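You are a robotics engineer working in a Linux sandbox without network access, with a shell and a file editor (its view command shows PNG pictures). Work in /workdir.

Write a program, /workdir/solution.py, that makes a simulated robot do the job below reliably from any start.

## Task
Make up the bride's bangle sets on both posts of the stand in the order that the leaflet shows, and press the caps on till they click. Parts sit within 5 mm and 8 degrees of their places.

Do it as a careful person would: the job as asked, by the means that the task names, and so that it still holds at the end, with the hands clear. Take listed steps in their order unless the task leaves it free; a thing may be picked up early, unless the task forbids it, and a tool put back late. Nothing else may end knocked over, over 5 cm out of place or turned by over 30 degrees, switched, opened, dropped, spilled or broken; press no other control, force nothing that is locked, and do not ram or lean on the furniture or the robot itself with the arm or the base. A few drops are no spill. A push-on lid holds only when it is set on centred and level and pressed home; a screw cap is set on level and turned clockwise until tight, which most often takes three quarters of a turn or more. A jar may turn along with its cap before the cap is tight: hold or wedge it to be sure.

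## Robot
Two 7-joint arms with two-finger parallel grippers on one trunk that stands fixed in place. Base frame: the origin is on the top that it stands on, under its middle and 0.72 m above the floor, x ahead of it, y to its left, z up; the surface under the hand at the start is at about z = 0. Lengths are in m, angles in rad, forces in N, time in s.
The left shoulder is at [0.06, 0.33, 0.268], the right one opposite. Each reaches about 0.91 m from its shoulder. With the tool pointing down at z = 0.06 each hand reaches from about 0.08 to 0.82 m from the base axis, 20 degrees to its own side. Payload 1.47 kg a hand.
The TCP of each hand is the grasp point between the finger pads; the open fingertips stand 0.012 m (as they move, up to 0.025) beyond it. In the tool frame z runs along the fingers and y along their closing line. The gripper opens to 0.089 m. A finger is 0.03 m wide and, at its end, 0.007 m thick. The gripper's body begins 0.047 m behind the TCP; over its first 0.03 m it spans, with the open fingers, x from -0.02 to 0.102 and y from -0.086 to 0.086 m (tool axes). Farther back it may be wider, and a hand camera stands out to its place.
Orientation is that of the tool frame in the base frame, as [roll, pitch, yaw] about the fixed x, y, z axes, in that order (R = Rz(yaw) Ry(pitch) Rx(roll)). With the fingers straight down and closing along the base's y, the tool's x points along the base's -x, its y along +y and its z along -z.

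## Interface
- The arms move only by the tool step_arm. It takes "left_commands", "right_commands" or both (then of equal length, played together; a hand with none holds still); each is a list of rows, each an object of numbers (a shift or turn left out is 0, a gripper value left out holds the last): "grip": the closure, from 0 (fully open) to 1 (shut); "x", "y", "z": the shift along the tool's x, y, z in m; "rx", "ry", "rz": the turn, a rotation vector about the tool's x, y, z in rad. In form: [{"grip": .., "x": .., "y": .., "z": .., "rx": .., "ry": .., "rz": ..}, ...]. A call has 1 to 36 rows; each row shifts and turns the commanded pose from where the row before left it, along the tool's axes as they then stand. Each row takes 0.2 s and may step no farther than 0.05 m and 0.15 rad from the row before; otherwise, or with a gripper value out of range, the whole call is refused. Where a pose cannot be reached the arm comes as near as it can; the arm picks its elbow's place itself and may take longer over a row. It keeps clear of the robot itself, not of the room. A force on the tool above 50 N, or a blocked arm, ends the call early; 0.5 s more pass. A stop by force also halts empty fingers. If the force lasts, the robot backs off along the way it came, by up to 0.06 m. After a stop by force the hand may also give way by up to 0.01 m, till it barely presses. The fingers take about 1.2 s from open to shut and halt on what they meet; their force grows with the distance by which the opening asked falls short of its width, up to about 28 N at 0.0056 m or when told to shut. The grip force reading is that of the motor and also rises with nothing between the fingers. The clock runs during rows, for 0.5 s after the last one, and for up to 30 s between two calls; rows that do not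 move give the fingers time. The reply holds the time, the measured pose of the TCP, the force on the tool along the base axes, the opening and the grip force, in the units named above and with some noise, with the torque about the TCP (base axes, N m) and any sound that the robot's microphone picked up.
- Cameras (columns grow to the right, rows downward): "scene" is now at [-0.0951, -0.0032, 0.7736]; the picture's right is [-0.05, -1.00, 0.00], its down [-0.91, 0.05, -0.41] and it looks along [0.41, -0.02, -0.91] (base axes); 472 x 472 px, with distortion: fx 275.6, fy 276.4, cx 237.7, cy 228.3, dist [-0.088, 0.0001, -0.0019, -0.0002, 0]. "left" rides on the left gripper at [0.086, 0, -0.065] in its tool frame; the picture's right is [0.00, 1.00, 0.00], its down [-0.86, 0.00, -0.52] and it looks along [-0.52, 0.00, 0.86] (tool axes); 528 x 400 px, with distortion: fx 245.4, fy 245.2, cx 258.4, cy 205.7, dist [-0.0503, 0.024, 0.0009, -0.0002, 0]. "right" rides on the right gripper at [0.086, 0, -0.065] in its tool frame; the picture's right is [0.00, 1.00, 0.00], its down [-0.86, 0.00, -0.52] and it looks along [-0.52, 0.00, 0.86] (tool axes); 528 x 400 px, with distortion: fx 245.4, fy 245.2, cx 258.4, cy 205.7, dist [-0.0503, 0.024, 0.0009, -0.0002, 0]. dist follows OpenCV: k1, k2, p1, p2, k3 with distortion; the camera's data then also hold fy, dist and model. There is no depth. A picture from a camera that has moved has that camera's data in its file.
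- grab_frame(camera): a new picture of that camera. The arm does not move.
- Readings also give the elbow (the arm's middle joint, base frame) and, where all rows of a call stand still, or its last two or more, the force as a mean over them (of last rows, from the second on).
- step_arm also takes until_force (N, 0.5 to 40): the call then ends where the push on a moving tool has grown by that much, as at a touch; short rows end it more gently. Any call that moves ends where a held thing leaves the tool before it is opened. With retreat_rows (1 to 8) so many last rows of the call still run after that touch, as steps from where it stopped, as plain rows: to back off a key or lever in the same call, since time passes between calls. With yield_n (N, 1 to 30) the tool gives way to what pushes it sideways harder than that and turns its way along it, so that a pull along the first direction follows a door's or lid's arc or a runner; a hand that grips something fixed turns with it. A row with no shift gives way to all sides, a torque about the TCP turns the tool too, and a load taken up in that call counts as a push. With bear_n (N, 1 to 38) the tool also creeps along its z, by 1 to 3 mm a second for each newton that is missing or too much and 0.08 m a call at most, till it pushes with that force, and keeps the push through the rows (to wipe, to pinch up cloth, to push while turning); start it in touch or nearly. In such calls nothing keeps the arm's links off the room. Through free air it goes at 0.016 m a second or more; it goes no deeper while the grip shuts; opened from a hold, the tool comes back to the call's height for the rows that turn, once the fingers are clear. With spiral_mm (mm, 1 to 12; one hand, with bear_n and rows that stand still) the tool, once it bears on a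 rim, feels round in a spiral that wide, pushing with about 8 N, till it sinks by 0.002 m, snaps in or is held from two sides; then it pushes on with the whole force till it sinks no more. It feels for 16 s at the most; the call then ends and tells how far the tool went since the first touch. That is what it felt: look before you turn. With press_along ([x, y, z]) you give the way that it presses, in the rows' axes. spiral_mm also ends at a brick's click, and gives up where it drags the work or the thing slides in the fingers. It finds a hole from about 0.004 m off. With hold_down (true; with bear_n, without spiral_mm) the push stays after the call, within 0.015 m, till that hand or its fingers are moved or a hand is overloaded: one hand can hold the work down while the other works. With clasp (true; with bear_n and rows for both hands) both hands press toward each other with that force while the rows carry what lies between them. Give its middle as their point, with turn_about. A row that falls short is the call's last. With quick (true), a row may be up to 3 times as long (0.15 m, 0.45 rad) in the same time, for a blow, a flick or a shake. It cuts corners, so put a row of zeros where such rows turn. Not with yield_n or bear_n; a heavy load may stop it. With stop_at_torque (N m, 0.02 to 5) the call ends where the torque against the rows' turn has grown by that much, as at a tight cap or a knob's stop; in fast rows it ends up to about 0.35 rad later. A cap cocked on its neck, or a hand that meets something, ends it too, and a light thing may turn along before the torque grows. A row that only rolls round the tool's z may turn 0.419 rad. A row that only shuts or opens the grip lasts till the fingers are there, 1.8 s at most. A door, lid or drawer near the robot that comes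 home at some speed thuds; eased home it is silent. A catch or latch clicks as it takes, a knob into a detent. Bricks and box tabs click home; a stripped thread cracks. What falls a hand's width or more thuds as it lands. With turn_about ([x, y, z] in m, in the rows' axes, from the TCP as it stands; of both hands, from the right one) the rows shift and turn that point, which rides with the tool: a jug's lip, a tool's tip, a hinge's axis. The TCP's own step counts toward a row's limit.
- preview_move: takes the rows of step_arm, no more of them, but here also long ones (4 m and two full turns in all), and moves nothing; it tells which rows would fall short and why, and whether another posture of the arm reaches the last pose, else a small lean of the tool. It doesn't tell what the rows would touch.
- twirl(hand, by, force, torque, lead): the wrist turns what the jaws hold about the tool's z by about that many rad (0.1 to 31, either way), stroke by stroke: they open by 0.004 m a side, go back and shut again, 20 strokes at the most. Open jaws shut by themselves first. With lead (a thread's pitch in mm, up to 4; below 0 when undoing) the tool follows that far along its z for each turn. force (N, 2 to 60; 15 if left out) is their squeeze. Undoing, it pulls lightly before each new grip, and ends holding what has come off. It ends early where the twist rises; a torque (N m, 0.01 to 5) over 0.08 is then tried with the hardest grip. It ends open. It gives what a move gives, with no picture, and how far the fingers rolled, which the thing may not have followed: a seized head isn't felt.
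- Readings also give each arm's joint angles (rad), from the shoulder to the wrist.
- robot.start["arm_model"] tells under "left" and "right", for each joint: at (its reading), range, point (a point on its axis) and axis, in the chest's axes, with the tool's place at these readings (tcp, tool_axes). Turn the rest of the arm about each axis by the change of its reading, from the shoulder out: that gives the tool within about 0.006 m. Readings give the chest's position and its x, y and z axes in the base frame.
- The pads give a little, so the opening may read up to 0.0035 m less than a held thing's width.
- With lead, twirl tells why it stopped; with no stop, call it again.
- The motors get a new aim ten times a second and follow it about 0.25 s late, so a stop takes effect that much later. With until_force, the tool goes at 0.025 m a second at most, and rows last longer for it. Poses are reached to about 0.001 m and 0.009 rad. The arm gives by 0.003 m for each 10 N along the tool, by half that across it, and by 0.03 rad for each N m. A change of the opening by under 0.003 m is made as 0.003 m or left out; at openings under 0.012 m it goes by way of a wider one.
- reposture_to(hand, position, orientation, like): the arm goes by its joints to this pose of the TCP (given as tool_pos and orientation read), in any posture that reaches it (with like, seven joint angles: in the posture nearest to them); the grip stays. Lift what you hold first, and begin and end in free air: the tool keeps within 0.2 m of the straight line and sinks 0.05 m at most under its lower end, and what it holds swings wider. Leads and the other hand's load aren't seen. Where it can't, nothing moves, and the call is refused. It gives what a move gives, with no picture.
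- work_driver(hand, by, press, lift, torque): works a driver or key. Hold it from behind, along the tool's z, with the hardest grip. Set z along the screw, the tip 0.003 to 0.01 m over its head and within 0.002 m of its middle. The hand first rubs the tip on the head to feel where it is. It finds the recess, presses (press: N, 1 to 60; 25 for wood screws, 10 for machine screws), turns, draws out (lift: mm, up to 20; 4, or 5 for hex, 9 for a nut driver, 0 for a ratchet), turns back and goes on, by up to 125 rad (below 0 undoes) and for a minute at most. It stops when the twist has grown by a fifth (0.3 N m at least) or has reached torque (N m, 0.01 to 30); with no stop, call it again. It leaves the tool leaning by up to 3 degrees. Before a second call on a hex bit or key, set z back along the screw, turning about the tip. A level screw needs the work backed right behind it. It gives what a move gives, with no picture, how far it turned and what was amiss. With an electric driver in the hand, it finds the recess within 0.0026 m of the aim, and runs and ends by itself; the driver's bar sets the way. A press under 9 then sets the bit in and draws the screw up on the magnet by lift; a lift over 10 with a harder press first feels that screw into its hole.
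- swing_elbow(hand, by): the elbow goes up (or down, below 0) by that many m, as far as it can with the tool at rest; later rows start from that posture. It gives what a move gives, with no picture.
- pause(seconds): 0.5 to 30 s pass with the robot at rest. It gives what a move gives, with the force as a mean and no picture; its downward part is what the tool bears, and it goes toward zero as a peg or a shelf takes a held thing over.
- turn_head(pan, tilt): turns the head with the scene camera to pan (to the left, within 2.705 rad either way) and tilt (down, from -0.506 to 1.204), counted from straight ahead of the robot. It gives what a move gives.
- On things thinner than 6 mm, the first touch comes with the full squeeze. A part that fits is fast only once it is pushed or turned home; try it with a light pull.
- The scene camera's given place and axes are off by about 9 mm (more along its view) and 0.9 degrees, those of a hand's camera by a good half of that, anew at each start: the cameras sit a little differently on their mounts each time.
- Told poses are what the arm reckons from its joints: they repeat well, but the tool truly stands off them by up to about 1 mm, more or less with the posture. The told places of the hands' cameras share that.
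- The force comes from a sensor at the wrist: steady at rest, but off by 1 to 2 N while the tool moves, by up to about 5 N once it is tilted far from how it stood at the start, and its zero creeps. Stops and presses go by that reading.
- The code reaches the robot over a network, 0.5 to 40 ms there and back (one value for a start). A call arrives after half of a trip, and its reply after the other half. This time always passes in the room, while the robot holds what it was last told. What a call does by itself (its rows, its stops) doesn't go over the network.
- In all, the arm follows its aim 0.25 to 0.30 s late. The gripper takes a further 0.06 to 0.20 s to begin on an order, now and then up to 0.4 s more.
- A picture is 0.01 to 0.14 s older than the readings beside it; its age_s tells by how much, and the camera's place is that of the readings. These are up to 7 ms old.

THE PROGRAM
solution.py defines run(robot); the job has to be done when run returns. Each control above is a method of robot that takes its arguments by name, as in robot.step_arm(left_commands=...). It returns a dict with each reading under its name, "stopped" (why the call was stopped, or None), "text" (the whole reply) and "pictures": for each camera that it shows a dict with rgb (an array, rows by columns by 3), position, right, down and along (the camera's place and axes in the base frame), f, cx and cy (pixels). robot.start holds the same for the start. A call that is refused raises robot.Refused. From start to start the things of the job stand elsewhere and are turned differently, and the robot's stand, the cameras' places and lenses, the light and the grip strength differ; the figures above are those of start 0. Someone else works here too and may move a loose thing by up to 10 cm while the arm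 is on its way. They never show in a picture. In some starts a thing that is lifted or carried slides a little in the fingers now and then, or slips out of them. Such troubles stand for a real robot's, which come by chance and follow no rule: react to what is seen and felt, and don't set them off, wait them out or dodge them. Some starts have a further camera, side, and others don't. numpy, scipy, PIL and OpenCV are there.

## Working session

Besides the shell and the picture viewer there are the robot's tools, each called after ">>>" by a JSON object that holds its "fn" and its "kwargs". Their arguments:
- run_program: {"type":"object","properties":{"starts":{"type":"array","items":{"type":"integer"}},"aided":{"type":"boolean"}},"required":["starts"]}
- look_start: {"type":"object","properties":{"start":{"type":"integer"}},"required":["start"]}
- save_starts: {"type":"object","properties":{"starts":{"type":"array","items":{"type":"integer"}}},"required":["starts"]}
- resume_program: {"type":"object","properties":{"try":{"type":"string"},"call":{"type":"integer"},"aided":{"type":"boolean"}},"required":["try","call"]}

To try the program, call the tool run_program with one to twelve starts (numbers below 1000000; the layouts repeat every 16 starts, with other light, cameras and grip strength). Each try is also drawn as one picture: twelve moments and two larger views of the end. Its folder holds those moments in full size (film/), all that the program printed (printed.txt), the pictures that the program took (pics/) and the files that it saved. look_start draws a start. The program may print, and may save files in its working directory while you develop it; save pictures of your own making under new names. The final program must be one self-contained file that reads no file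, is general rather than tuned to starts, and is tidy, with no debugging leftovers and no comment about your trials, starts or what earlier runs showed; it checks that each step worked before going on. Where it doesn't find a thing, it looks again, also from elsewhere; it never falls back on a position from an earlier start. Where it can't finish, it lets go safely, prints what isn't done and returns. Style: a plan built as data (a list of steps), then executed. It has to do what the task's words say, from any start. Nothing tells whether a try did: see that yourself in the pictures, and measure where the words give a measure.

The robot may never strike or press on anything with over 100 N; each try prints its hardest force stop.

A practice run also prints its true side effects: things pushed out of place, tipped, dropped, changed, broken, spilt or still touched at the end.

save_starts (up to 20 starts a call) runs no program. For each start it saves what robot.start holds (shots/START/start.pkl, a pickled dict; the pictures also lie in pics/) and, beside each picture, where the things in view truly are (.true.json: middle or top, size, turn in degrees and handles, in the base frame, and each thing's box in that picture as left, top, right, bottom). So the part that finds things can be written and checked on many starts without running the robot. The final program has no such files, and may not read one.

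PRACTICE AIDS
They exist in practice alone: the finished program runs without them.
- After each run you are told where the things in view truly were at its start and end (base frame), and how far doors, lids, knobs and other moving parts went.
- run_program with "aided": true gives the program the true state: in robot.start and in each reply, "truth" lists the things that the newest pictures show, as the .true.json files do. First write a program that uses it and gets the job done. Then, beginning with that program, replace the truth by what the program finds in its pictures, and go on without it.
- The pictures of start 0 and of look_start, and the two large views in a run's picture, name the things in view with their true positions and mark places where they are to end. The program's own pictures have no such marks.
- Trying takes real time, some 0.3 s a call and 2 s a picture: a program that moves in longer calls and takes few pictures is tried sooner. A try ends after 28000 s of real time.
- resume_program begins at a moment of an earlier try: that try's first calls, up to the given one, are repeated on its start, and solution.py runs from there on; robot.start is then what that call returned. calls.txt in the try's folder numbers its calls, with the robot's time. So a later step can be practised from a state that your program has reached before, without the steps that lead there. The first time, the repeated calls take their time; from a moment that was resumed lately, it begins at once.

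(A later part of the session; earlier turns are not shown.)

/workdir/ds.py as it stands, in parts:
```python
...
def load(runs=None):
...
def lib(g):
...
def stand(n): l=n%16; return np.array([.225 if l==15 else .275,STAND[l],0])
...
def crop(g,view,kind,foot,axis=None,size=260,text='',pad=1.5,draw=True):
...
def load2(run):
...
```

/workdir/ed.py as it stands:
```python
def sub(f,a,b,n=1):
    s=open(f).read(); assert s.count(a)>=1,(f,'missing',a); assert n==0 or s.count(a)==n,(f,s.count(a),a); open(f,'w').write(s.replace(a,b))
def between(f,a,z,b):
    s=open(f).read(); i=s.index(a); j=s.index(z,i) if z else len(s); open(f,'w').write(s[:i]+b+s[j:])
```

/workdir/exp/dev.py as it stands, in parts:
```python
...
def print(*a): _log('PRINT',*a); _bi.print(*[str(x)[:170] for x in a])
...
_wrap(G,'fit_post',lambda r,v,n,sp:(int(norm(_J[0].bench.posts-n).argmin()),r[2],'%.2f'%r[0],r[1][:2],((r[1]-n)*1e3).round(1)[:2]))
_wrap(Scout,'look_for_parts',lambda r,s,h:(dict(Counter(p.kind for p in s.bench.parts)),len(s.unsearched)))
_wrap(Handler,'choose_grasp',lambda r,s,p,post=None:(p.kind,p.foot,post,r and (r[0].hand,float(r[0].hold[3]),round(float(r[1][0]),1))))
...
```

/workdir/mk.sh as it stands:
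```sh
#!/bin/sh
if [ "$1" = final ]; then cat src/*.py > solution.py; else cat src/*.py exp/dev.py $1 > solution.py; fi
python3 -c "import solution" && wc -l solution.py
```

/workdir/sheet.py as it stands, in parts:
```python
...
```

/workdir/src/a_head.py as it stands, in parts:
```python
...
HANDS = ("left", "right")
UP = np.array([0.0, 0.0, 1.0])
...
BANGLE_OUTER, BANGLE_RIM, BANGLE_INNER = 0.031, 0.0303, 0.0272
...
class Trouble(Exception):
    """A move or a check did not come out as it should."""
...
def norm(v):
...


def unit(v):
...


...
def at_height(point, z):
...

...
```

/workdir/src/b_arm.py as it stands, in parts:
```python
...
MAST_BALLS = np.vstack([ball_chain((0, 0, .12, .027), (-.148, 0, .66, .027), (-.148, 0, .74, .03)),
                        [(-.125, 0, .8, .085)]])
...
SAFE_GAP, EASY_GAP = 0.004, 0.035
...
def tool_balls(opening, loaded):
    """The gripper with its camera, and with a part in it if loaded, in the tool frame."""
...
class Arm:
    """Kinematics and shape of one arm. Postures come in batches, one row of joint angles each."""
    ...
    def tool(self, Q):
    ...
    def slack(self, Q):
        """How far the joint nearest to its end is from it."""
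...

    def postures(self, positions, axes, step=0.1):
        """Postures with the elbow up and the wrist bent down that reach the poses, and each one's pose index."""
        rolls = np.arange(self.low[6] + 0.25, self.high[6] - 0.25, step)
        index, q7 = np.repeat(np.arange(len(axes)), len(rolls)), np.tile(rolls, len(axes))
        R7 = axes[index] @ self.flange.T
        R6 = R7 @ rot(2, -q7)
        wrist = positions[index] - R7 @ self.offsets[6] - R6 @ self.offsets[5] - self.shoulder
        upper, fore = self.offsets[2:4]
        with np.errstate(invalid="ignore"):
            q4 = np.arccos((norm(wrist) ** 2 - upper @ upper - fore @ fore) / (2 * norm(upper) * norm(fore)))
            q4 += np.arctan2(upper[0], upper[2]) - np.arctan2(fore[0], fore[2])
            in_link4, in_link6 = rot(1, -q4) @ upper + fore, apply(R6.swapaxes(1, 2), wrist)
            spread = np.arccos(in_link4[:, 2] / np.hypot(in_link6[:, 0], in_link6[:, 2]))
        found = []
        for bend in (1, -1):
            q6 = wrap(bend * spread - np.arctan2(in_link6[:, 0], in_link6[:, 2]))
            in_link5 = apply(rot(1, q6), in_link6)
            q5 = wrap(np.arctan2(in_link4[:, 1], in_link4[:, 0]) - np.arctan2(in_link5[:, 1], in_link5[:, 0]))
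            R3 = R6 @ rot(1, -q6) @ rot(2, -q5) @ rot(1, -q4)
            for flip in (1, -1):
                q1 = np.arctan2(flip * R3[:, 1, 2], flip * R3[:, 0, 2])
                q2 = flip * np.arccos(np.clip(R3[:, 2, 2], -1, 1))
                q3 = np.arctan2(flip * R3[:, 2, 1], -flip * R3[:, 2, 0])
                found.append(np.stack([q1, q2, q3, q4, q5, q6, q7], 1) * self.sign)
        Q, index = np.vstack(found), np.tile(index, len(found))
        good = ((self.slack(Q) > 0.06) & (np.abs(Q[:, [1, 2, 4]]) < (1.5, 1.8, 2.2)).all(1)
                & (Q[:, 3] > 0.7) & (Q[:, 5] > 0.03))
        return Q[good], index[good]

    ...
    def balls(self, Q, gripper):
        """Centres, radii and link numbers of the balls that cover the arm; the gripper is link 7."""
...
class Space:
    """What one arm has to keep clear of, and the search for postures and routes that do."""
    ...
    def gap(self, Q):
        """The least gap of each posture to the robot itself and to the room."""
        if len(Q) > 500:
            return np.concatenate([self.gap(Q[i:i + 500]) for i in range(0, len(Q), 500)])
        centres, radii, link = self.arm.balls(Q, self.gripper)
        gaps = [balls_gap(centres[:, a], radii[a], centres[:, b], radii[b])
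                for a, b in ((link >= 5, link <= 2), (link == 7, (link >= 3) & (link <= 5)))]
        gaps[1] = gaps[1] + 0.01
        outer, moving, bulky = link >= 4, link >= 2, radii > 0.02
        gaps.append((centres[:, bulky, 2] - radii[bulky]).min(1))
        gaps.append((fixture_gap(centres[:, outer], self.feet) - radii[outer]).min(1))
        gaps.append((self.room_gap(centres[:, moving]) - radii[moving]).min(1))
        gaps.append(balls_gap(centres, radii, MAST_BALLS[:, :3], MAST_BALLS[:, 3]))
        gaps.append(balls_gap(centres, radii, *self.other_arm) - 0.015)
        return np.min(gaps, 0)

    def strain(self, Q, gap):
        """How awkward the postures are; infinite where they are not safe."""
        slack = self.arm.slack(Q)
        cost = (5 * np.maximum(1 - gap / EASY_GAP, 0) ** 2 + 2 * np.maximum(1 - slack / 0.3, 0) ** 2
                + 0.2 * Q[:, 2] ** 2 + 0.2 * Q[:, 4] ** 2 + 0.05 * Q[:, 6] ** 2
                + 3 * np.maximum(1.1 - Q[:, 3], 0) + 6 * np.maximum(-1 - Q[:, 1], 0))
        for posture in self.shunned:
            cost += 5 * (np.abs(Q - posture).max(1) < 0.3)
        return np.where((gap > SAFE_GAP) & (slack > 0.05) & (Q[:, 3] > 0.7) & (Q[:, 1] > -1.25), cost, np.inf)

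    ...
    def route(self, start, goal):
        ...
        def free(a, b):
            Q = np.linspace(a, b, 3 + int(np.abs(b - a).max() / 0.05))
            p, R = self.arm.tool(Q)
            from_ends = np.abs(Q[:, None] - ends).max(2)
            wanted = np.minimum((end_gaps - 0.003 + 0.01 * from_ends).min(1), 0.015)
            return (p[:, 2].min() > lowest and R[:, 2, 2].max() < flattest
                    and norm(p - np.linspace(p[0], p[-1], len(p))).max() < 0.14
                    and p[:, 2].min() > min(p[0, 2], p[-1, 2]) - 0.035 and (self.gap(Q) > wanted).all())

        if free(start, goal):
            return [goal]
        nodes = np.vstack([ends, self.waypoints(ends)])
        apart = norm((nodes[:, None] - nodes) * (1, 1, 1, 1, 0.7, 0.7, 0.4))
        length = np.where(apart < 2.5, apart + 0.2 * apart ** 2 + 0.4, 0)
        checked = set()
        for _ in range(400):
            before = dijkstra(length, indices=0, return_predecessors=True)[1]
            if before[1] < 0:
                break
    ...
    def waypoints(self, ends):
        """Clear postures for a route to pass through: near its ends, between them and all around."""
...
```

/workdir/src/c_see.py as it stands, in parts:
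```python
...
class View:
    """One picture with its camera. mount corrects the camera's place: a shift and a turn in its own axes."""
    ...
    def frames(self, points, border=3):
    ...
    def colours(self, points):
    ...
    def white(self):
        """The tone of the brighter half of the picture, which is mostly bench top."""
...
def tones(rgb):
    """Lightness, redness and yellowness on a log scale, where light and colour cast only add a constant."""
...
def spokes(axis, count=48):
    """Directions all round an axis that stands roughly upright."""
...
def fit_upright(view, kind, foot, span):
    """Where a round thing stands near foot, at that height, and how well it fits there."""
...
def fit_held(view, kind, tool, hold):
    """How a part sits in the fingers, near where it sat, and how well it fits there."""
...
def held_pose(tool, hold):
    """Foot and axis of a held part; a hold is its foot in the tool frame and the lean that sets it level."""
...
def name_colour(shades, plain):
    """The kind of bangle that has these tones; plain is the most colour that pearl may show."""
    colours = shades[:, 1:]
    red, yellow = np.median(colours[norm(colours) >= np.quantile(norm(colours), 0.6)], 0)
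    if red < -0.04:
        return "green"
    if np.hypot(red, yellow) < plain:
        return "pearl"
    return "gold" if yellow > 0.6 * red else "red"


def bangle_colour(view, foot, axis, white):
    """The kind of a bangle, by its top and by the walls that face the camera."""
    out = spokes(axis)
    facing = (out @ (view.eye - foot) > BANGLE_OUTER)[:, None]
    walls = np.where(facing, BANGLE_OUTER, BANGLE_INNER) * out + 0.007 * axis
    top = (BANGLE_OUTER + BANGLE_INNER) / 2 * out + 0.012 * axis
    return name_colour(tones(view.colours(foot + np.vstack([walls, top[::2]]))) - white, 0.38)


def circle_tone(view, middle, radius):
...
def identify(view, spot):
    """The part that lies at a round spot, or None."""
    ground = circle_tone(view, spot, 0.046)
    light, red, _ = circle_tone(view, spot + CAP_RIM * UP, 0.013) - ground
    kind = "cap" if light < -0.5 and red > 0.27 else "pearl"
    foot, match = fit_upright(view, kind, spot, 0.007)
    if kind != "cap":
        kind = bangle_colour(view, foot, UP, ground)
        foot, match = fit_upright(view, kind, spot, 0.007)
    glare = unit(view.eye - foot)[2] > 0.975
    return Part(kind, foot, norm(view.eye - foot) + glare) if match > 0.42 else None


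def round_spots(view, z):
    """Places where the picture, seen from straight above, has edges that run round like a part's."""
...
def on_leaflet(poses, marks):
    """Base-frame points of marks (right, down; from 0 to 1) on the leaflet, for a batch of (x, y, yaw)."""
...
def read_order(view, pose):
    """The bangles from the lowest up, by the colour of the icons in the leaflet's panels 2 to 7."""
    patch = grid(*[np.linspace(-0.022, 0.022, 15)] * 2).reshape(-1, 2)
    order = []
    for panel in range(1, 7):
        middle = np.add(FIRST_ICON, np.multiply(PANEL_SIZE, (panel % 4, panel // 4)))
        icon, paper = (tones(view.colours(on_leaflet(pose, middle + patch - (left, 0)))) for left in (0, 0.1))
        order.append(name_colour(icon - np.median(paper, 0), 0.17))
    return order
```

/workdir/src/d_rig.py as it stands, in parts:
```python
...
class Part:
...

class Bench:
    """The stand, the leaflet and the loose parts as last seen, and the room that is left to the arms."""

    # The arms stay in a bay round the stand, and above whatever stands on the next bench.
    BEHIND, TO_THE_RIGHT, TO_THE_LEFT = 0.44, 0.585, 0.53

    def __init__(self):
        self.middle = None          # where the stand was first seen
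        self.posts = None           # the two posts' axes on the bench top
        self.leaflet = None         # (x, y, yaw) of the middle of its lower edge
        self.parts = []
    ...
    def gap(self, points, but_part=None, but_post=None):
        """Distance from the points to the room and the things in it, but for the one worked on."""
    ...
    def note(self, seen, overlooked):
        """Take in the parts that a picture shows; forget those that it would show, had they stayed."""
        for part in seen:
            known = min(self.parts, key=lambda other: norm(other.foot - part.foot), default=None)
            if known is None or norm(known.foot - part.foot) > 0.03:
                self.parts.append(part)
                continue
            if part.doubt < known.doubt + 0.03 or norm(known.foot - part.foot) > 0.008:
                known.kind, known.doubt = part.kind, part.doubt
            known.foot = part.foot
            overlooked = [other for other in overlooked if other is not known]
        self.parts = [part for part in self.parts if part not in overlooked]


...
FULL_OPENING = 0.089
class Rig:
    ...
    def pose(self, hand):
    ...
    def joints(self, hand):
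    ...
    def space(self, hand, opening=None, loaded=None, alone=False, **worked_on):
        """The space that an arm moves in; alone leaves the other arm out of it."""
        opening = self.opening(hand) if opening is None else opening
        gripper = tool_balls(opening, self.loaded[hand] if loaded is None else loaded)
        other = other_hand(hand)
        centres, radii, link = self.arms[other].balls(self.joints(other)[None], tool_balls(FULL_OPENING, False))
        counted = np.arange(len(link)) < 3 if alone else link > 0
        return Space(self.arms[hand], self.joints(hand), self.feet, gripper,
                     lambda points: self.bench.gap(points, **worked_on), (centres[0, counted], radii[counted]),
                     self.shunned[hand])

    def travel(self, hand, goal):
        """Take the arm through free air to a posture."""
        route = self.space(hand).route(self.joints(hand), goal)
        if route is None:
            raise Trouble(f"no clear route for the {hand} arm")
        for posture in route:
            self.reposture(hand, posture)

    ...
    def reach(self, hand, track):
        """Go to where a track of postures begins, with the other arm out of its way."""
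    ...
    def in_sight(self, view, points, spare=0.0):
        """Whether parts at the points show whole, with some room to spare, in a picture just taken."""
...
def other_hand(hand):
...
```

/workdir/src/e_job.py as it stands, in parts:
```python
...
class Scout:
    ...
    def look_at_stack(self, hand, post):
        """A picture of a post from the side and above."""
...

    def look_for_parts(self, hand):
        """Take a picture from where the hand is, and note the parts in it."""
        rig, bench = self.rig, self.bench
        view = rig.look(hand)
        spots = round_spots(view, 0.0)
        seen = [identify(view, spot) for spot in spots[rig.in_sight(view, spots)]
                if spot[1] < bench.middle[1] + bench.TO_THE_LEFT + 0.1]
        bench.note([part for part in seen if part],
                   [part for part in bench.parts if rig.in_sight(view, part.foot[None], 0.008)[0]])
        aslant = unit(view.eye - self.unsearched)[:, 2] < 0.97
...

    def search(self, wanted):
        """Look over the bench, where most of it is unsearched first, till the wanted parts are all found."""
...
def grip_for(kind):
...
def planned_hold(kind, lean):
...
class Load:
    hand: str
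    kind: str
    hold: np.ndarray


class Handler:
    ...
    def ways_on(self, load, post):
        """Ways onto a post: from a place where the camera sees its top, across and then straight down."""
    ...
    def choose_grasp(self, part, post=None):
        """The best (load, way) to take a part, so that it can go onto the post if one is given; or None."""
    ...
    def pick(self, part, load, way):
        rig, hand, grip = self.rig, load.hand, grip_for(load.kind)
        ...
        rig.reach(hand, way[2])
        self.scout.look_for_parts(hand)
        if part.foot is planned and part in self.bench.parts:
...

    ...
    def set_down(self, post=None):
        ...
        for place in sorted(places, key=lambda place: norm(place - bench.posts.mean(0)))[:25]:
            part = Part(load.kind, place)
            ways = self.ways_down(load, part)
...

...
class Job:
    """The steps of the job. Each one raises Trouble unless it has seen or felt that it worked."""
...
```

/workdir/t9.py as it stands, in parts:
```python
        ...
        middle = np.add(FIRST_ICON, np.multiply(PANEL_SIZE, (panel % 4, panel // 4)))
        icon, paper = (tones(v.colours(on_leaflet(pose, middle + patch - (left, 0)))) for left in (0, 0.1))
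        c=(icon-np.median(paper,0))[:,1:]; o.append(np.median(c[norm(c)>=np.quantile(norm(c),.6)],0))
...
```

View /workdir/v/s.jpg

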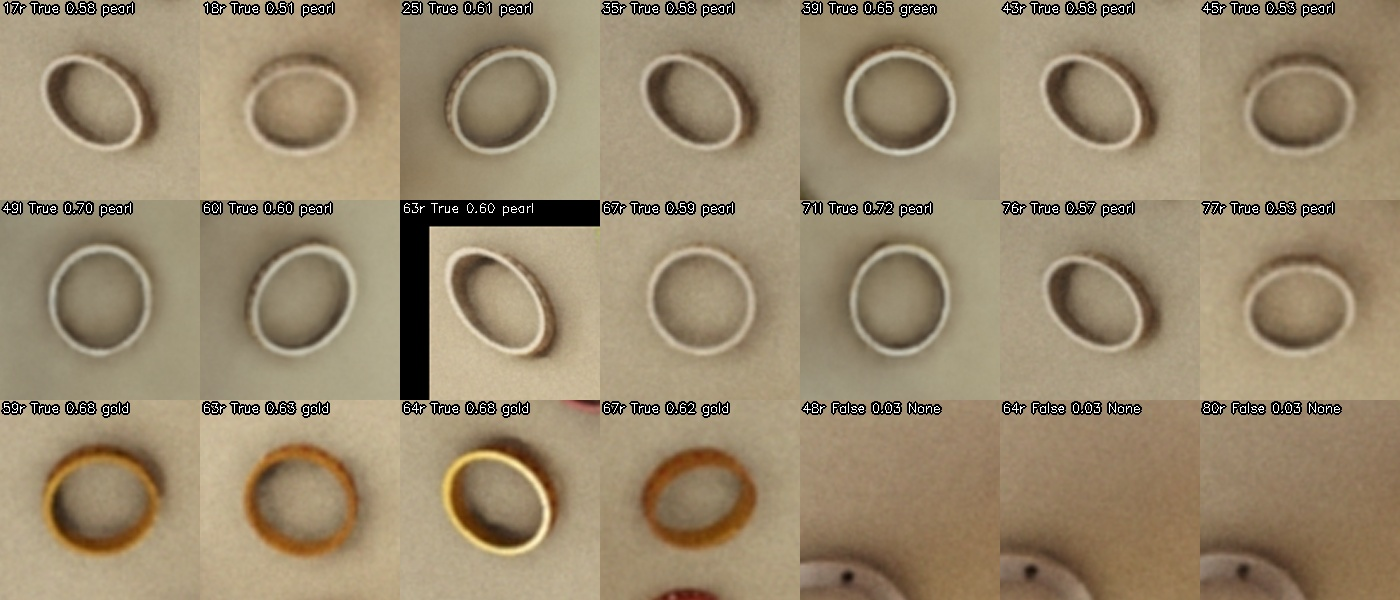

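```bash
cd /workdir && cat > col.py <<'E'
from ds import *
import re,sys,glob,os
from multiprocessing import Pool
lib(globals())
def shades_of(view,foot,axis,white):
    out = spokes(axis)
    facing = (out @ (view.eye - foot) > BANGLE_OUTER)[:, None]
    walls = np.where(facing, BANGLE_RIM, BANGLE_INNER) * out + 0.007 * axis
    top = (BANGLE_RIM + BANGLE_INNER) / 2 * out + 0.012 * axis
    return tones(view.colours(foot + np.vstack([walls, top]))) - white
def one(run):
  S=load2(run); L=open(f'runs/{run}/log.txt').read(); D=[]
  class R: start=pickle.load(open('shots/0/start.pkl','rb'))
  job=Job(R); rig=job.rig; b=job.bench
  for i,s in enumerate(S):
    if s['tag'][-1]=='look_for_parts':
      rig.state=s['state']; b.posts=s['posts']; b.middle=b.posts.mean(0); b.leaflet=s['leaflet']
      v=View(s['pic'],s['mount']); sp=round_spots(v,0.)
      for q in sp[rig.in_sight(v,sp)]:
        p=identify(v,q)
        if p and p.kind!='cap' and q[1]<b.middle[1]+.63:
          f,m=fit_upright(v,'pearl',q,.007)
          D.append(dict(run=run,i=i,foot=p.foot,kind=p.kind,m=m,dist=norm(v.eye-f),steep=unit(v.eye-f)[2],sh=shades_of(v,f,UP,circle_tone(v,q,.046)),inner=circle_tone(v,q,.015)-circle_tone(v,q,.046),im=crop(globals(),v,'pearl',f,size=100,draw=False,pad=1.8)))
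  for d in D: d['label']=Counter(e['kind'] for e in D if norm(e['foot']-d['foot'])<.02).most_common(1)[0][0]
  last=None
  for i,s in enumerate(S):
    if s['tag'][-1]=='line_up' and 'pick' in S[i-1]['tag']:
      m=re.search(r'look %d .*\n.*fit_held (\w+) \S+ \[(.*)\]'%i,L); kind=m.group(1); h=s['hand']; rig.state=s['state']
      if kind=='cap': continue
      v=View(s['pic'],s['mount']); hold,m=fit_held(v,kind,rig.pose(h),planned_hold(kind,np.arcsin(rig.pose(h)[1][2,0]))); f,a=held_pose(rig.pose(h),hold)
      D.append(dict(run=run,i=i,foot=f,kind=bangle_colour(v,f,a,v.white()),label=kind,m=m,dist=0,steep=0,sh=shades_of(v,f,a,v.white()),im=crop(globals(),v,kind,f,a,size=100,draw=False)))
  return D
if __name__=='__main__':
  runs=[r.split('/')[1] for p in sys.argv[1:] for r in sorted(glob.glob('runs/'+p+'*'))]
  D=sum(Pool(4).map(one,runs),[]); pickle.dump(D,open('col.pkl','wb')); print(len(D),Counter((d['label'],d['kind']) for d in D))
E
nproc; time OMP_NUM_THREADS=1 python3 col.py 011 013 014
cat > col2.py <<'E'
from ds import *
lib(globals())
D=pickle.load(open('col.pkl','rb'))
C=dict(gold=(0,170,220),red=(0,0,255),green=(0,160,0),pearl=(120,120,120)); ims=[]
def f1(sh):
    c=np.vstack([sh[:48],sh[48::2]])[:,1:]; return np.median(c[norm(c)>=np.quantile(norm(c),.6)],0)
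def f2(sh): return np.median(sh[:,1:],0)
def f3(sh): return np.array([np.quantile(sh[:,1],.25),np.quantile(sh[:,2],.5)])
for f in(f1,f2,f3):
    im=np.full((600,520,3),255,np.uint8); P=lambda r,y:(int(180+r*200),int(520-y*300))
    for t in np.arange(-1,2,.1): cv2.line(im,P(t,-1),P(t,2),(0,0,0) if abs(t)<.01 else (225,)*3); cv2.line(im,P(-1,t),P(2,t),(0,0,0) if abs(t)<.01 else(225,)*3)
    for d in D: cv2.circle(im,P(*f(d['sh'])),4 if d['dist']==0 else 1,C[d['label']],1 if d['dist']==0 else -1) if d['steep']<.975 else cv2.drawMarker(im,P(*f(d['sh'])),C[d['label']],1,5)
    ims.append(im)
bad=[d for d in D if d['kind']!=d['label']]; print([(d['run'],d['i'],d['label'],d['kind'],round(float(d['steep']),2)) for d in bad])
row=np.zeros((100,1560,3),np.uint8)
for k,d in enumerate(bad[:15]): row[:,100*k:100*k+100]=d['im']
cv2.imwrite('v/s.jpg',np.vstack([np.hstack(ims),row]))
E
python3 col2.py
```

```text
2
992 Counter({('gold', 'gold'): 326, ('red', 'red'): 313, ('pearl', 'pearl'): 226, ('green', 'green'): 123, ('gold', 'pearl'): 3, ('pearl', 'green'): 1})
[('011_start4', 23, 'gold', 'pearl', 1.0), ('014_start98', 39, 'pearl', 'green', 0.93), ('014_start98', 56, 'gold', 'pearl', 0.86), ('014_start98', 73, 'gold', 'pearl', 0.86)]
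real	1m22.744s
user	2m21.178s
sys	0m6.823s
```

View /workdir/v/s.jpg

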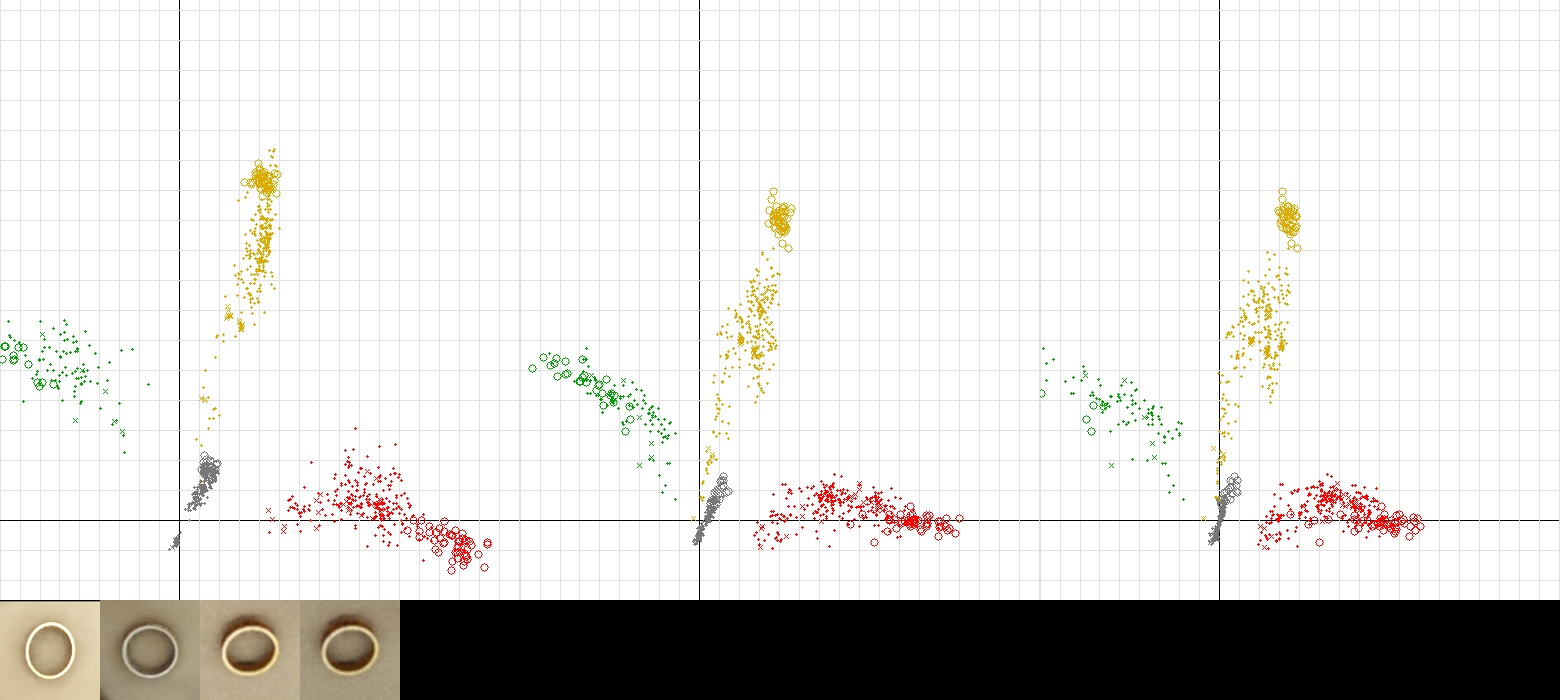

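```bash
cd /workdir && python3 - <<'E'
from ed import *
f='src/c_see.py'
sub(f,"    if red < -0.04:\n","    if red < -0.25 * plain and yellow > 0:\n")
sub(f,"- white, 0.38)","- white, 0.34)")
sub(f,"""    return Part(kind, foot, norm(view.eye - foot) + glare) if match > 0.42 else None""","""    return Part(Counter({kind: (norm(view.eye - foot) + glare) ** -2}), foot) if match > 0.42 else None""")
sub(f,"""        icon, paper = (tones(view.colours(on_leaflet(pose, middle + patch - (left, 0)))) for left in (0, 0.1))
        order.append(name_colour(icon - np.median(paper, 0), 0.17))
""","""        icon, paper = (on_leaflet(pose, middle + patch + (aside, 0)) for aside in (0, -0.1 if panel % 4 else 0.09))
        if not view.frames(icon).all():
            raise Trouble("the picture does not show the whole leaflet")
        order.append(name_colour(tones(view.colours(icon)) - np.median(tones(view.colours(paper)), 0), 0.17))
""")
f='src/d_rig.py'
between(f,"    kind: str\n","\n\nclass Bench",'''    votes: Counter                  # for its kind; a better view has more of them
    foot: np.ndarray                # middle of its underside
    failures: int = 0

    @property
    def kind(self):
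        return self.votes.most_common(1)[0][0]
''')
sub(f,"""            if part.doubt < known.doubt + 0.03 or norm(known.foot - part.foot) > 0.008:
                known.kind, known.doubt = part.kind, part.doubt
""","""            known.votes = part.votes + known.votes if norm(known.foot - part.foot) < 0.012 else part.votes
""")
sub('src/e_job.py',"Part(load.kind, place)","Part(Counter({load.kind: 100}), place)")
E
sed -i 's/middle + patch - (left, 0)))) for left in (0, 0.1))/middle + patch - (left, 0)))) for left in (0, 0.1 if panel%4 else -.09))/; s/print(run,.%.2f.%m,\*o)/print(o[3],end="")/' t9.py; python3 t9.py 011 013 014
cat > t11.py <<'E'
from ds import *
import re,glob,sys
lib(globals())
class R: start=pickle.load(open('shots/0/start.pkl','rb'))
job=Job(R); rig=job.rig
def gaps(h,q,qo):
    c,r,l=rig.arms[h].balls(q[None],tool_balls(.078,False)); c2,r2,l2=rig.arms[other_hand(h)].balls(qo[None],tool_balls(.089,False))
    d=norm(c[0][:,None]-MAST_BALLS[:,:3])-r[:,None]-MAST_BALLS[:,3]; i,j=np.unravel_index(d.argmin(),d.shape)
    e=norm(c[0][:,None]-c2[0])-r[:,None]-r2; k,m=np.unravel_index(e.argmin(),e.shape)
    return 'mast %3.0f L%d z%.2f %s other %3.0f L%d-%d'%(d.min()*1e3,l[i],MAST_BALLS[j,2],c[0,i],e.min()*1e3,l[k],l2[m])
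print()
for f in sorted(glob.glob('runs/%s*/log.txt'%sys.argv[1])):
  for l in open(f):
    if 'REPOSTURE' in l and '(0,)' in l:
      h=l.split('REPOSTURE')[1].split()[0]; q0,q,qn,qo=[np.array(x.split(),float) for x in re.findall(r'\[([^\]]*)\]',l)]
      print(f[9:17],h[0],'ok:',gaps(h,q0,qo),'| refused:',gaps(h,q,qo))
E
python3 t11.py 014
```

```text
[0.05 0.08][0.05 0.08][0.03 0.06][0.04 0.08][0.04 0.07][0.05 0.08][0.05 0.08][0.04 0.08][0.03 0.06][0.03 0.06][0.06 0.08][0.04 0.07][0.05 0.08][0.03 0.07][0.05 0.08][0.04 0.07][0.05 0.07][0.04 0.07]
start101 l ok: mast 194 L2 z0.25 [0.02 0.26 0.27] other  42 L1-7 | refused: mast 198 L2 z0.25 [0.01 0.26 0.27] other  41 L1-7
start101 l ok: mast 194 L2 z0.25 [0.02 0.26 0.27] other  42 L1-7 | refused: mast 199 L2 z0.25 [0.01 0.26 0.27] other  41 L1-7
start101 l ok: mast 194 L2 z0.25 [0.02 0.26 0.27] other  42 L1-7 | refused: mast 203 L2 z0.25 [0.   0.27 0.27] other  40 L1-7
start110 r ok: mast 166 L3 z0.40 [ 0.13 -0.11  0.46] other  58 L7-1 | refused: mast 139 L3 z0.35 [ 0.12 -0.08  0.41] other  35 L7-1
start97/ r ok: mast  90 L7 z0.22 [0.03 0.13 0.23] other  15 L6-2 | refused: mast  82 L7 z0.22 [-0.    0.13  0.24] other -10 L6-2
start97/ r ok: mast  85 L7 z0.22 [-0.03  0.14  0.23] other  26 L7-1 | refused: mast  88 L5 z0.43 [0.06 0.04 0.48] other  28 L7-1
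start99/ r ok: mast  63 L7 z0.27 [-0.01  0.11  0.27] other  27 L7-2 | refused: mast  74 L6 z0.40 [0.03 0.09 0.44] other  17 L6-2
start99/ l ok: mast 176 L4 z0.45 [0.14 0.03 0.52] other 101 L7-1 | refused: mast 104 L4 z0.45 [0.08 0.01 0.5 ] other   2 L7-1
start99/ l ok: mast 173 L7 z0.22 [ 0.14 -0.13  0.27] other  91 L5-7 | refused: mast 126 L5 z0.43 [ 0.1  -0.02  0.48] other   8 L7-1
start99/ l ok: mast 113 L4 z0.48 [0.07 0.04 0.53] other  14 L7-1 | refused: mast  73 L4 z0.48 [0.03 0.04 0.52] other  -5 L7-1
start99/ r ok: mast  67 L7 z0.20 [0.02 0.1  0.22] other  27 L6-2 | refused: mast  79 L6 z0.38 [0.05 0.09 0.41] other  10 L6-2
```

```bash
cd /workdir && python3 - <<'E'
from ds import *
lib(globals())
for n in (0,1,3,5,14,17,19):
    s=pickle.load(open(f'shots/{n}/start.pkl','rb')); print(n,[Arm(s,h).shoulder*1e3 for h in HANDS])
E
grep -B8 -A3 -m1 "PRINT.*refused" runs/014_start97/log.txt | sed 's/  */ /g' | cut -c1-260;  grep -B7 -A2 -m2 "PRINT.*refused" runs/014_start99/log.txt | sed 's/  */ /g' | cut -c1-260
```

```text
0 [array([ 60.1, 330.2, 268.1]), array([  60.1, -329.8,  268.1])]
1 [array([ 60.1, 329.9, 268. ]), array([  60.1, -330.1,  268. ])]
3 [array([ 60. , 330.2, 268.1]), array([  60. , -329.8,  268.1])]
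5 [array([ 60. , 329.9, 267.7]), array([  60. , -330.1,  267.7])]
14 [array([ 60. , 330.1, 267.8]), array([  60. , -329.9,  267.8])]
17 [array([ 60.2, 330.1, 267.9]), array([  60.2, -329.9,  267.9])]
19 [array([ 59.9, 330.1, 268. ]), array([  59.9, -329.9,  268. ])]
 309.0 345 move right off [-0.7 0. -0.4] F [-0.5 -0.1 -0.4]
 313.4 349 look 45 right ['look_at_stack', 'look_from']
 313.4 349 fit_post 0 post 0.56 [ 0.2748 -0.0734] [-0.4 0.3]
 313.4 349 stack_height 0.086 [0.072, 0.072]
 313.4 350 choose_grasp red [0.0049 0.2166 0. ] 1 ('right', 0.0, 1.2)
 321.1 356 REPOSTURE right (0,) [ 1.1 0.1 0.38 2.07 -0.14 1.12 -1.57] [ 1.27 0.17 0.29 1.99 -0.12 1.08 -1.87] [ 1.1 0.1 0.38 2.07 -0.14 1.12 -1.57] [-0.85 -0.4 -0.27 1.99 -0.1 1.54 0.11] reposture_to was refused: it found no way there; nothing moved
 321.1 356 REPOSTURE right (1,) [ 1.08 0.02 0.33 2.16 -0.14 1.15 -1.28] [ 1.27 0.17 0.29 1.99 -0.12 1.08 -1.87] [ 1.1 0.1 0.38 2.07 -0.14 1.12 -1.57] [-0.85 -0.4 -0.27 1.99 -0.1 1.54 0.11] reposture_to was refused: it found no way there; nothing moved
 321.1 356 REPOSTURE right () [ 1.08 0.02 0.33 2.16 -0.14 1.15 -1.28] [ 1.45 0.33 0.24 1.81 -0.09 1.01 -2.45] [ 1.1 0.1 0.38 2.07 -0.14 1.12 -1.57] [-0.85 -0.4 -0.27 1.99 -0.1 1.54 0.11] reposture_to was refused: it found no way there; nothing moved
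 321.1 356 PRINT thread bangle 5 (red) onto the left post: reposture_to was refused: it found no way there; nothing moved
 321.1 356 choose_grasp red [0.0049 0.2166 0. ] 1 ('right', 0.0, 1.5)
 330.6 364 REPOSTURE right (0,) [ 1.1 0.33 0.59 1.87 -0.25 1.06 -2.13] [ 1.08 0.4 0.68 1.81 -0.29 1.03 -2.32] [ 1.1 0.33 0.59 1.87 -0.25 1.06 -2.13] [-2.52 -0.95 0.46 2.22 0.38 1.8 -0.55] reposture_to was refused: it found no way there; nothing moved
 330.6 364 REPOSTURE right (1,) [ 1.08 0.26 0.55 1.93 -0.22 1.09 -1.94] [ 1.08 0.4 0.68 1.81 -0.29 1.03 -2.32] [ 1.1 0.33 0.59 1.87 -0.25 1.06 -2.13] [-2.52 -0.95 0.46 2.22 0.38 1.8 -0.55] reposture_to was refused: it found no way there; nothing moved
 97.7 107 look 21 left ['look_at_stack', 'look_from']
 97.7 107 fit_post 0 post 0.57 [ 0.2749 -0.0728] [0.1 0.3]
 97.7 107 stack_height 0.039 [0.02, 0.02]
 97.7 107 choose_grasp gold [0.0145 0.183 0. ] 1 ('right', 0.0, 0.3)
 110.4 116 REPOSTURE right (0,) [ 1.26 0.01 0.34 2.08 -0.01 1.05 -0.49] [ 1.32 0.12 0.32 2.02 -0.04 1.01 -0.43] [ 1.26 0.01 0.34 2.08 -0.01 1.05 -0.49] [-0.85 -0.4 -0.27 1.98 -0.1 1.55 0.11] reposture_to was refused: it found no way there; nothing moved
 110.4 116 REPOSTURE right (1,) [ 1.26 0.01 0.34 2.08 -0.01 1.05 -0.49] [ 1.38 0.22 0.3 1.96 -0.08 0.96 -0.38] [ 1.26 0.01 0.34 2.08 -0.01 1.05 -0.49] [-0.85 -0.4 -0.27 1.98 -0.1 1.55 0.11] reposture_to was refused: it found no way there; nothing moved
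 110.4 116 REPOSTURE right () [ 1.25 -0.2 0.28 2.2 0.06 1.14 -0.6 ] [ 1.38 0.22 0.3 1.96 -0.08 0.96 -0.38] [ 1.26 0.01 0.34 2.08 -0.01 1.05 -0.49] [-0.85 -0.4 -0.27 1.98 -0.1 1.55 0.11] reposture_to was refused: it found no way there; nothing moved
 110.4 116 PRINT thread bangle 1 (gold) onto the left post: reposture_to was refused: it found no way there; nothing moved
 110.4 117 choose_grasp gold [0.5541 0.2605 0. ] 1 ('left', 0.0, 0.4)
 119.6 126 look 22 left ['pick', 'look_for_parts']
--
 248.4 276 look 36 right ['look_at_stack', 'look_from']
 248.4 276 fit_post 1 post 0.58 [0.2742 0.0436] [-0.6 0.6]
 248.4 276 stack_height 0.061 [0.06, 0.048]
 248.4 276 choose_grasp pearl [ 0.1082 -0.2001 0. ] 0 ('left', 0.0, 0.6)
 257.9 284 REPOSTURE left (0,) [ 1.41 0.21 -0.13 1.87 0.03 1.07 2.14] [ 1.73 0.28 -0.27 1.89 0.09 0.99 2.47] [ 1.41 0.21 -0.13 1.87 0.03 1.07 2.14] [ 0.31 -0.4 -0.23 1.98 -0.09 1.54 0.09] reposture_to was refused: it found no way there; nothing moved
 257.9 284 REPOSTURE left (1,) [ 1.16 0.14 -0.07 1.85 -0.01 1.15 1.81] [ 1.73 0.28 -0.27 1.89 0.09 0.99 2.47] [ 1.41 0.21 -0.13 1.87 0.03 1.07 2.14] [ 0.31 -0.4 -0.23 1.98 -0.09 1.54 0.09] reposture_to was refused: it found no way there; nothing moved
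 257.9 284 REPOSTURE left () [ 0.74 0.01 -0.02 1.82 -0.09 1.32 1.14] [ 1.73 0.28 -0.27 1.89 0.09 0.99 2.47] [ 1.41 0.21 -0.13 1.87 0.03 1.07 2.14] [ 0.31 -0.4 -0.23 1.98 -0.09 1.54 0.09] reposture_to was refused: it found no way there; nothing moved
 257.9 284 PRINT thread bangle 4 (pearl) onto the right post: reposture_to was refused: it found no way there; nothing moved
 257.9 284 choose_grasp pearl [0.4034 0.1027 0. ] 0 ('right', 0.0, 0.1)
 269.4 293 look 37 right ['pick', 'look_for_parts']
```

```bash
cd /workdir && python3 - <<'E'
from ed import *
f='src/d_rig.py'
sub(f,'''alone leaves the other arm out of it."""''','''alone counts only the other arm's shoulder, as when that is parked."""''')
sub(f,"""        centres, radii, link = self.arms[other].balls(self.joints(other)[None], tool_balls(FULL_OPENING, False))
        counted = np.arange(len(link)) < 3 if alone else link > 0
""","""        posture = np.zeros(7) if alone else self.joints(other)
        centres, radii, link = self.arms[other].balls(posture[None], tool_balls(FULL_OPENING, False))
        counted = link <= (2 if alone else 7)
""")
sub(f,"""        if route is None:
""","""        if route is None:
            self.shunned[hand].append(goal)
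""")
f='src/b_arm.py'
sub(f,"*self.other_arm) - 0.015)","*self.other_arm) - 0.03)")
sub(f,"""        if free(start, goal):
""","""        if end_gaps[1] < 0:
            return None
        if free(start, goal):
""")
E
cat > plan_test.py <<'E'
from ds import *
import json,sys,time,glob
from multiprocessing import Pool
lib(globals())
def things(n):
    T=[]
    for m in (n,n+16):
      for f in glob.glob(f'shots/{m}/pics/*.true.json'):
        j=json.load(open(f)); j=j if isinstance(j,list) else j.get('things',j)
        T+=j
    P=[]
    for t in T:
        if t['name'] in('kara bangle','lac bangle','pearl bangle','post cap') and all(norm(p.foot[:2]-t['centre'][:2])>.02 for p in P):
            P.append(Part(Counter({dict(k='gold',l='red',p='pearl')[t['name'][0]] if 'cap' not in t['name'] else 'cap':1}),at_height(t['centre'],0)))
    lf=[t for t in T if t['name']=='leaflet' and abs(t['centre'][1]-stand(n)[1])<.3]
    return P,(np.array([lf[0]['centre'][0]-.097,lf[0]['centre'][1],np.radians(lf[0]['yaw']+90)]) if lf else stand(n)+(.24,0,0))
EXTRA={2:[(.096,-.432)],6:[(.095,-.436)],11:[(.126,.513)]}
def one(n):
    class R: start=pickle.load(open(f'shots/{n}/start.pkl','rb'))
    job=Job(R); rig=job.rig; b=job.bench; H=job.handler; rig.state=dict(rig.state)
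    b.middle=stand(n); b.posts=b.middle+np.array([[0,-.058,0],[0,.058,0]]); b.parts,b.leaflet=things(n)
    for e in EXTRA.get(n,[]):
        if all(norm(p.foot[:2]-e)>.02 for p in b.parts): b.parts.append(Part(Counter(red=1),at_height(e,0)))
    rig.mounts=dict.fromkeys(['right'] if n in(7,9,15) else HANDS,0); out=[]; N=[0]
    def setq(h,q):
        N[0]+=1; rig.state[h+'_joint angles']=q; (p,),(A,)=rig.arms[h].tool(q[None]); rig.state[h+'_tool_pos']=p; rig.state[h+'_orientation']=Rotation.from_matrix(A).as_euler('xyz')
    rig.reposture=setq; rig.rows=lambda *a,**k:None; rig.look=lambda h:None; job.scout.sight_post=lambda *a:True
    t0=time.time(); k0=len(b.parts)
    for k,p in enumerate(list(b.parts)):
        post=k%2
        for t in range(8):
            g=H.choose_grasp(p,post)
            if not g: out.append(f'NOGRASP {p.kind} {p.foot[:2]} relay={bool(H.choose_grasp(p))}'); break
            load,way=g; h=load.hand; p.failures+=1; st='pick'
            try:
                rig.loaded[h]=False; rig.state[h+'_grip_width']=grip_for(p.kind).wide; rig.reach(h,way[2])
                g2=rig.space(h,but_part=p).gap(way[2]).min()
                if way[0]>2 or abs(load.hold[3])>.3 or g2<.003: out.append(f'({p.foot[0]:.2f},{p.foot[1]:.2f}) {h[0]} {load.hold[3]} c{way[0]:.1f} g{g2*1e3:.0f}')
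                rig.loaded[h]=True; rig.state[h+'_grip_width']=grip_for(p.kind).width; st='carry'
                w=H.ways_on(load,post)[0]; rig.reach(h,w[2]); rig.loaded[h]=False; st='look'; job.scout.look_at_stack(h,post); b.parts.remove(p); break
            except Trouble as e: out.append(f'TROUBLE {st} {p.foot[:2]} {str(e)[-10:]}')
    return f'{n}: {k0} parts {N[0]} moves {time.time()-t0:.0f}s '+'; '.join(out)
if __name__=='__main__':
    for r in Pool(2).map(one,[int(a) for a in sys.argv[1:]] or range(16)): print(r)
E
OMP_NUM_THREADS=1 python3 plan_test.py
```

```text
0: 13 parts 50 moves 8s TROUBLE pick [0.04 0.16] e left arm; (0.04,0.16) l 0.2 c2.3 g35
1: 14 parts 59 moves 9s (0.17,0.17) r 0.0 c2.1 g17; (0.01,0.22) l -0.4 c1.2 g32
2: 14 parts 51 moves 9s TROUBLE pick [ 0.1  -0.43]  right arm; TROUBLE pick [ 0.1  -0.43]  right arm; (0.10,-0.43) r -0.4 c4.6 g5
3: 14 parts 56 moves 8s (0.01,0.18) l -0.2 c2.0 g47; (0.11,-0.20) l -0.4 c0.6 g30
4: 14 parts 56 moves 7s 
5: 14 parts 56 moves 7s (0.18,-0.19) r 0.2 c3.2 g15
6: 14 parts 54 moves 7s (0.10,-0.44) r -0.4 c1.4 g32
7: 14 parts 44 moves 6s (0.48,-0.99) r 0.4 c0.2 g59
8: 14 parts 56 moves 7s 
9: 14 parts 45 moves 6s (0.11,-0.23) r -0.4 c1.5 g32; (0.16,-0.46) r 0.2 c2.3 g29
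10: 14 parts 51 moves 7s (0.06,-0.20) l -0.4 c1.4 g23
11: 14 parts 59 moves 9s (0.02,-0.10) r 0.0 c5.5 g6
12: 14 parts 57 moves 9s (0.02,0.20) l -0.4 c1.2 g32; (0.06,-0.44) r -0.4 c1.5 g32
13: 14 parts 56 moves 7s (0.13,-0.44) r -0.4 c1.1 g27
14: 14 parts 53 moves 8s TROUBLE pick [0.09 0.5 ] e left arm; (0.09,0.50) l 0.2 c2.2 g37
15: 14 parts 45 moves 6s (0.06,-0.10) r -0.4 c2.3 g19; (0.04,-0.44) r -0.4 c1.4 g32; (0.07,-0.21) r -0.4 c1.3 g33
```

```bash
cd /workdir && cat > t12.py <<'E'
import plan_test as T
from plan_test import *
old=T.Space.route
def route(s,a,b):
    r=old(s,a,b)
    if r is None:
        W=s.waypoints(np.array([a,b])); print('noroute',a,b,s.gap(np.array([a,b]))*1e3,len(W),[(np.abs(W-e).max(1)<1).sum() for e in(a,b)])
    return r
T.Space.route=route
for n in(0,2,14): print(one(n))
E
OMP_NUM_THREADS=1 python3 t12.py
```

```text
noroute [-1.06 -0.36  0.58  1.96  0.2   1.49  2.62] [-2.51  1.25 -2.22  2.76  0.71  1.62  2.24] [87.48 52.96] 260 [np.int64(66), np.int64(37)]
0: 13 parts 50 moves 7s TROUBLE pick [0.04 0.16] e left arm; (0.04,0.16) l 0.2 c2.3 g35
noroute [ 0.39 -0.38  0.01  1.98  0.    1.54 -0.  ] [ 0.89  1.49 -2.07  2.72  0.71  1.86 -1.18] [82.26 13.66] 200 [np.int64(89), np.int64(18)]
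noroute [ 0.39 -0.38  0.01  1.98  0.    1.54 -0.  ] [ 1.12  1.14 -2.18  2.76  0.55  1.63 -0.9 ] [82.26 13.65] 199 [np.int64(106), np.int64(14)]
2: 14 parts 51 moves 9s TROUBLE pick [ 0.1  -0.43]  right arm; TROUBLE pick [ 0.1  -0.43]  right arm; (0.10,-0.43) r -0.4 c4.6 g5
noroute [-0.64 -0.3   0.27  2.13  0.08  1.31  2.73] [ 0.56  1.42 -2.16  2.73  0.8   1.77  2.18] [86.27 51.43] 282 [np.int64(66), np.int64(53)]
14: 14 parts 53 moves 8s TROUBLE pick [0.09 0.5 ] e left arm; (0.09,0.50) l 0.2 c2.2 g37
```

```bash
cd /workdir && python3 - <<'E'
from ed import *
f='src/b_arm.py'
sub(f,"""        good = ((self.slack(Q) > 0.06) & (np.abs(Q[:, [1, 2, 4]]) < (1.5, 1.8, 2.2)).all(1)
                & (Q[:, 3] > 0.7) & (Q[:, 5] > 0.03))
""","""        good = self.plain(Q)
""")
sub(f,'''    def postures(self, positions, axes, step=0.1):
        """Postures with the elbow up and the wrist bent down that reach the poses, and each one's pose index."""
''','''    def plain(self, Q):
        """Whether postures are within range, with the elbow bent and up and the wrist bent down."""
        return ((self.slack(Q) > 0.05) & (Q[:, 1] > -1.25) & (Q[:, 3] > 0.7) & (Q[:, 5] > 0.03)
                & (np.abs(Q[:, [1, 2, 4]]) < (1.5, 1.8, 2.2)).all(1))

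    def postures(self, positions, axes, step=0.1):
        """Plain postures that reach the poses, and each one's pose index."""
''')
sub(f,"(gap > SAFE_GAP) & (slack > 0.05) & (Q[:, 3] > 0.7) & (Q[:, 1] > -1.25)","(gap > SAFE_GAP) & self.arm.plain(Q)")
E
sed -i "s/g{g2\*1e3:.0f}')/g{g2*1e3:.0f}'+(str(way[2][[0,-1]]) if way[0]>3 else ''))/" plan_test.py; OMP_NUM_THREADS=1 python3 plan_test.py 0 1 2 3 5 11 14
```

```text
0: 13 parts 55 moves 6s 
1: 14 parts 59 moves 8s (0.17,0.17) r 0.0 c2.1 g17; (0.01,0.22) l -0.4 c1.2 g32
2: 14 parts 52 moves 7s (0.10,-0.43) r -0.55 c2.5 g13
3: 14 parts 56 moves 7s (0.01,0.18) l -0.2 c2.0 g47; (0.11,-0.20) l -0.4 c0.6 g30
5: 14 parts 56 moves 6s (0.18,-0.19) r 0.2 c3.2 g15[[ 1.64 -1.12 -0.85  2.79 -0.58  1.46 -2.06]
 [ 1.69 -0.84 -1.32  3.03 -0.99  0.95 -2.  ]]
11: 14 parts 59 moves 8s (0.02,-0.10) r 0.0 c5.5 g6[[ 2.7  -1.24 -0.83  2.84 -0.78  1.45 -2.24]
 [ 2.8  -0.99 -1.44  2.98 -1.33  1.02 -2.1 ]]
14: 14 parts 53 moves 6s 
```

```bash
cd /workdir && python3 - <<'E'
from ed import *
f='src/e_job.py'
sub(f,'''    def look_for_parts(self, hand):
        """Take a picture from where the hand is, and note the parts in it."""''','''    def look_for_parts(self, hand, aim=np.inf):
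        """Take a picture from where the hand is, and note the parts in it; aim is what the fingers point at."""''')
sub(f,"spots[rig.in_sight(view, spots)]","spots[rig.in_sight(view, spots) | (norm(spots - aim) < 0.02)]")
sub(f,"self.scout.look_for_parts(hand)","self.scout.look_for_parts(hand, planned)")
sub('exp/dev.py',"lambda r,s,h:(dict(Counter","lambda r,s,h,*a:(dict(Counter")
E
cat > stats.py <<'E'
import re,glob,sys,numpy as np
np.set_printoptions(precision=2,suppress=True,linewidth=170)
A=[];B=[];C=[]
for f in sorted(glob.glob('runs/%s*/log.txt'%sys.argv[1])):
  L=open(f).read(); o=[]
  for m in re.finditer(r'(\S+) +\d+ fit_held (\w+) (\S+) \[(.*)\]',L):
    d=np.array(m[4].split(),float); A.append(np.r_[d,float(m[3])])
    if abs(d[:3]).max()>1.5 or abs(d[3])>30 or float(m[3])<.47: o.append(f'{m[1]}s {m[2]} {m[3]} {d}')
  for m in re.finditer(r'(\S+) +\d+ fit_post (\d) (\w+) (\S+) \[.*\] \[(.*)\]',L[L.find('calibrate ['):]):
    d=np.array(m[5].split(),float); B.append(np.r_[d,float(m[4])])
    if abs(d).max()>2 or float(m[4])<.45: o.append(f'{m[1]}s fit_post {m[3]} {m[4]} {d}')
  for m in re.finditer(r'(\S+) +\d+ move \w+ off \[(.*)\] F \[(.*)\]',L):
    d=np.array(m[2].split(),float);F=np.array(m[3].split(),float)
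    if abs(d).max()>2.5 or abs(F).max()>3: o.append(f'{m[1]}s off {d} F{F}')
  print(f[9:-8],'; '.join(o))
print(np.mean(A,0),np.std(A,0),np.min(A,0)[-1]);print(np.mean(B,0),np.std(B,0),np.min(B,0)[-1])
E
python3 stats.py 014
```

```text
start100 381.4s gold 0.61 [ 0.   0.  -0.8 31.3]; 407.4s off [ 0.2 -0.5 -9.7] F[-0.6  0.1  0.9]
start101 308.2s red 0.65 [ 0.  -0.1 -4.3  0. ]; 418.9s off [  0.3  -0.  -10.4] F[-0.4 -0.3 -0.5]; 448.4s off [ -2.2   0.  -10. ] F[-0.3  0.1 -0.7]
start103 
start106 130.1s gold 0.57 [ 0.3  0.1 -1.6  2.3]
start110 385.8s fit_post post 0.68 [ 2.2 -0.5]
start111 380.5s cap 0.54 [-0.  -0.2  5.2  0. ]; 384.6s off [  0.   -0.5 -10.6] F[ 0.3  0.3 -0.2]; 410.3s off [-4.   0.7 -9.5] F[0.2 0.3 0.4]
start96 348.4s red 0.58 [   2.8   -0.3    0.1 -133.9]; 412.6s gold 0.61 [ 0.5 -0.3  5.7  0. ]; 468.4s off [  0.3  -0.3 -11.1] F[ 0.5 -0.4  0.3]
start97 351.5s off [-1.4 -0.  -2. ] F[-0.6 -1.2  3.6]; 431.1s off [-0.   0.3 -9.7] F[-0.2 -0.1  0.1]; 459.8s off [-0.1  0.2 -9.8] F[ 0.3 -0.1 -0.3]
start98 
start99 465.3s off [  0.8   0.1 -10.9] F[-0.7 -0.4  0.1]
[ 0.09 -0.06 -0.51  2.9   0.64] [ 0.42  0.17  0.91 13.33  0.07] 0.49
[0.   0.01 0.61] [0.65 0.4  0.05] 0.48
```

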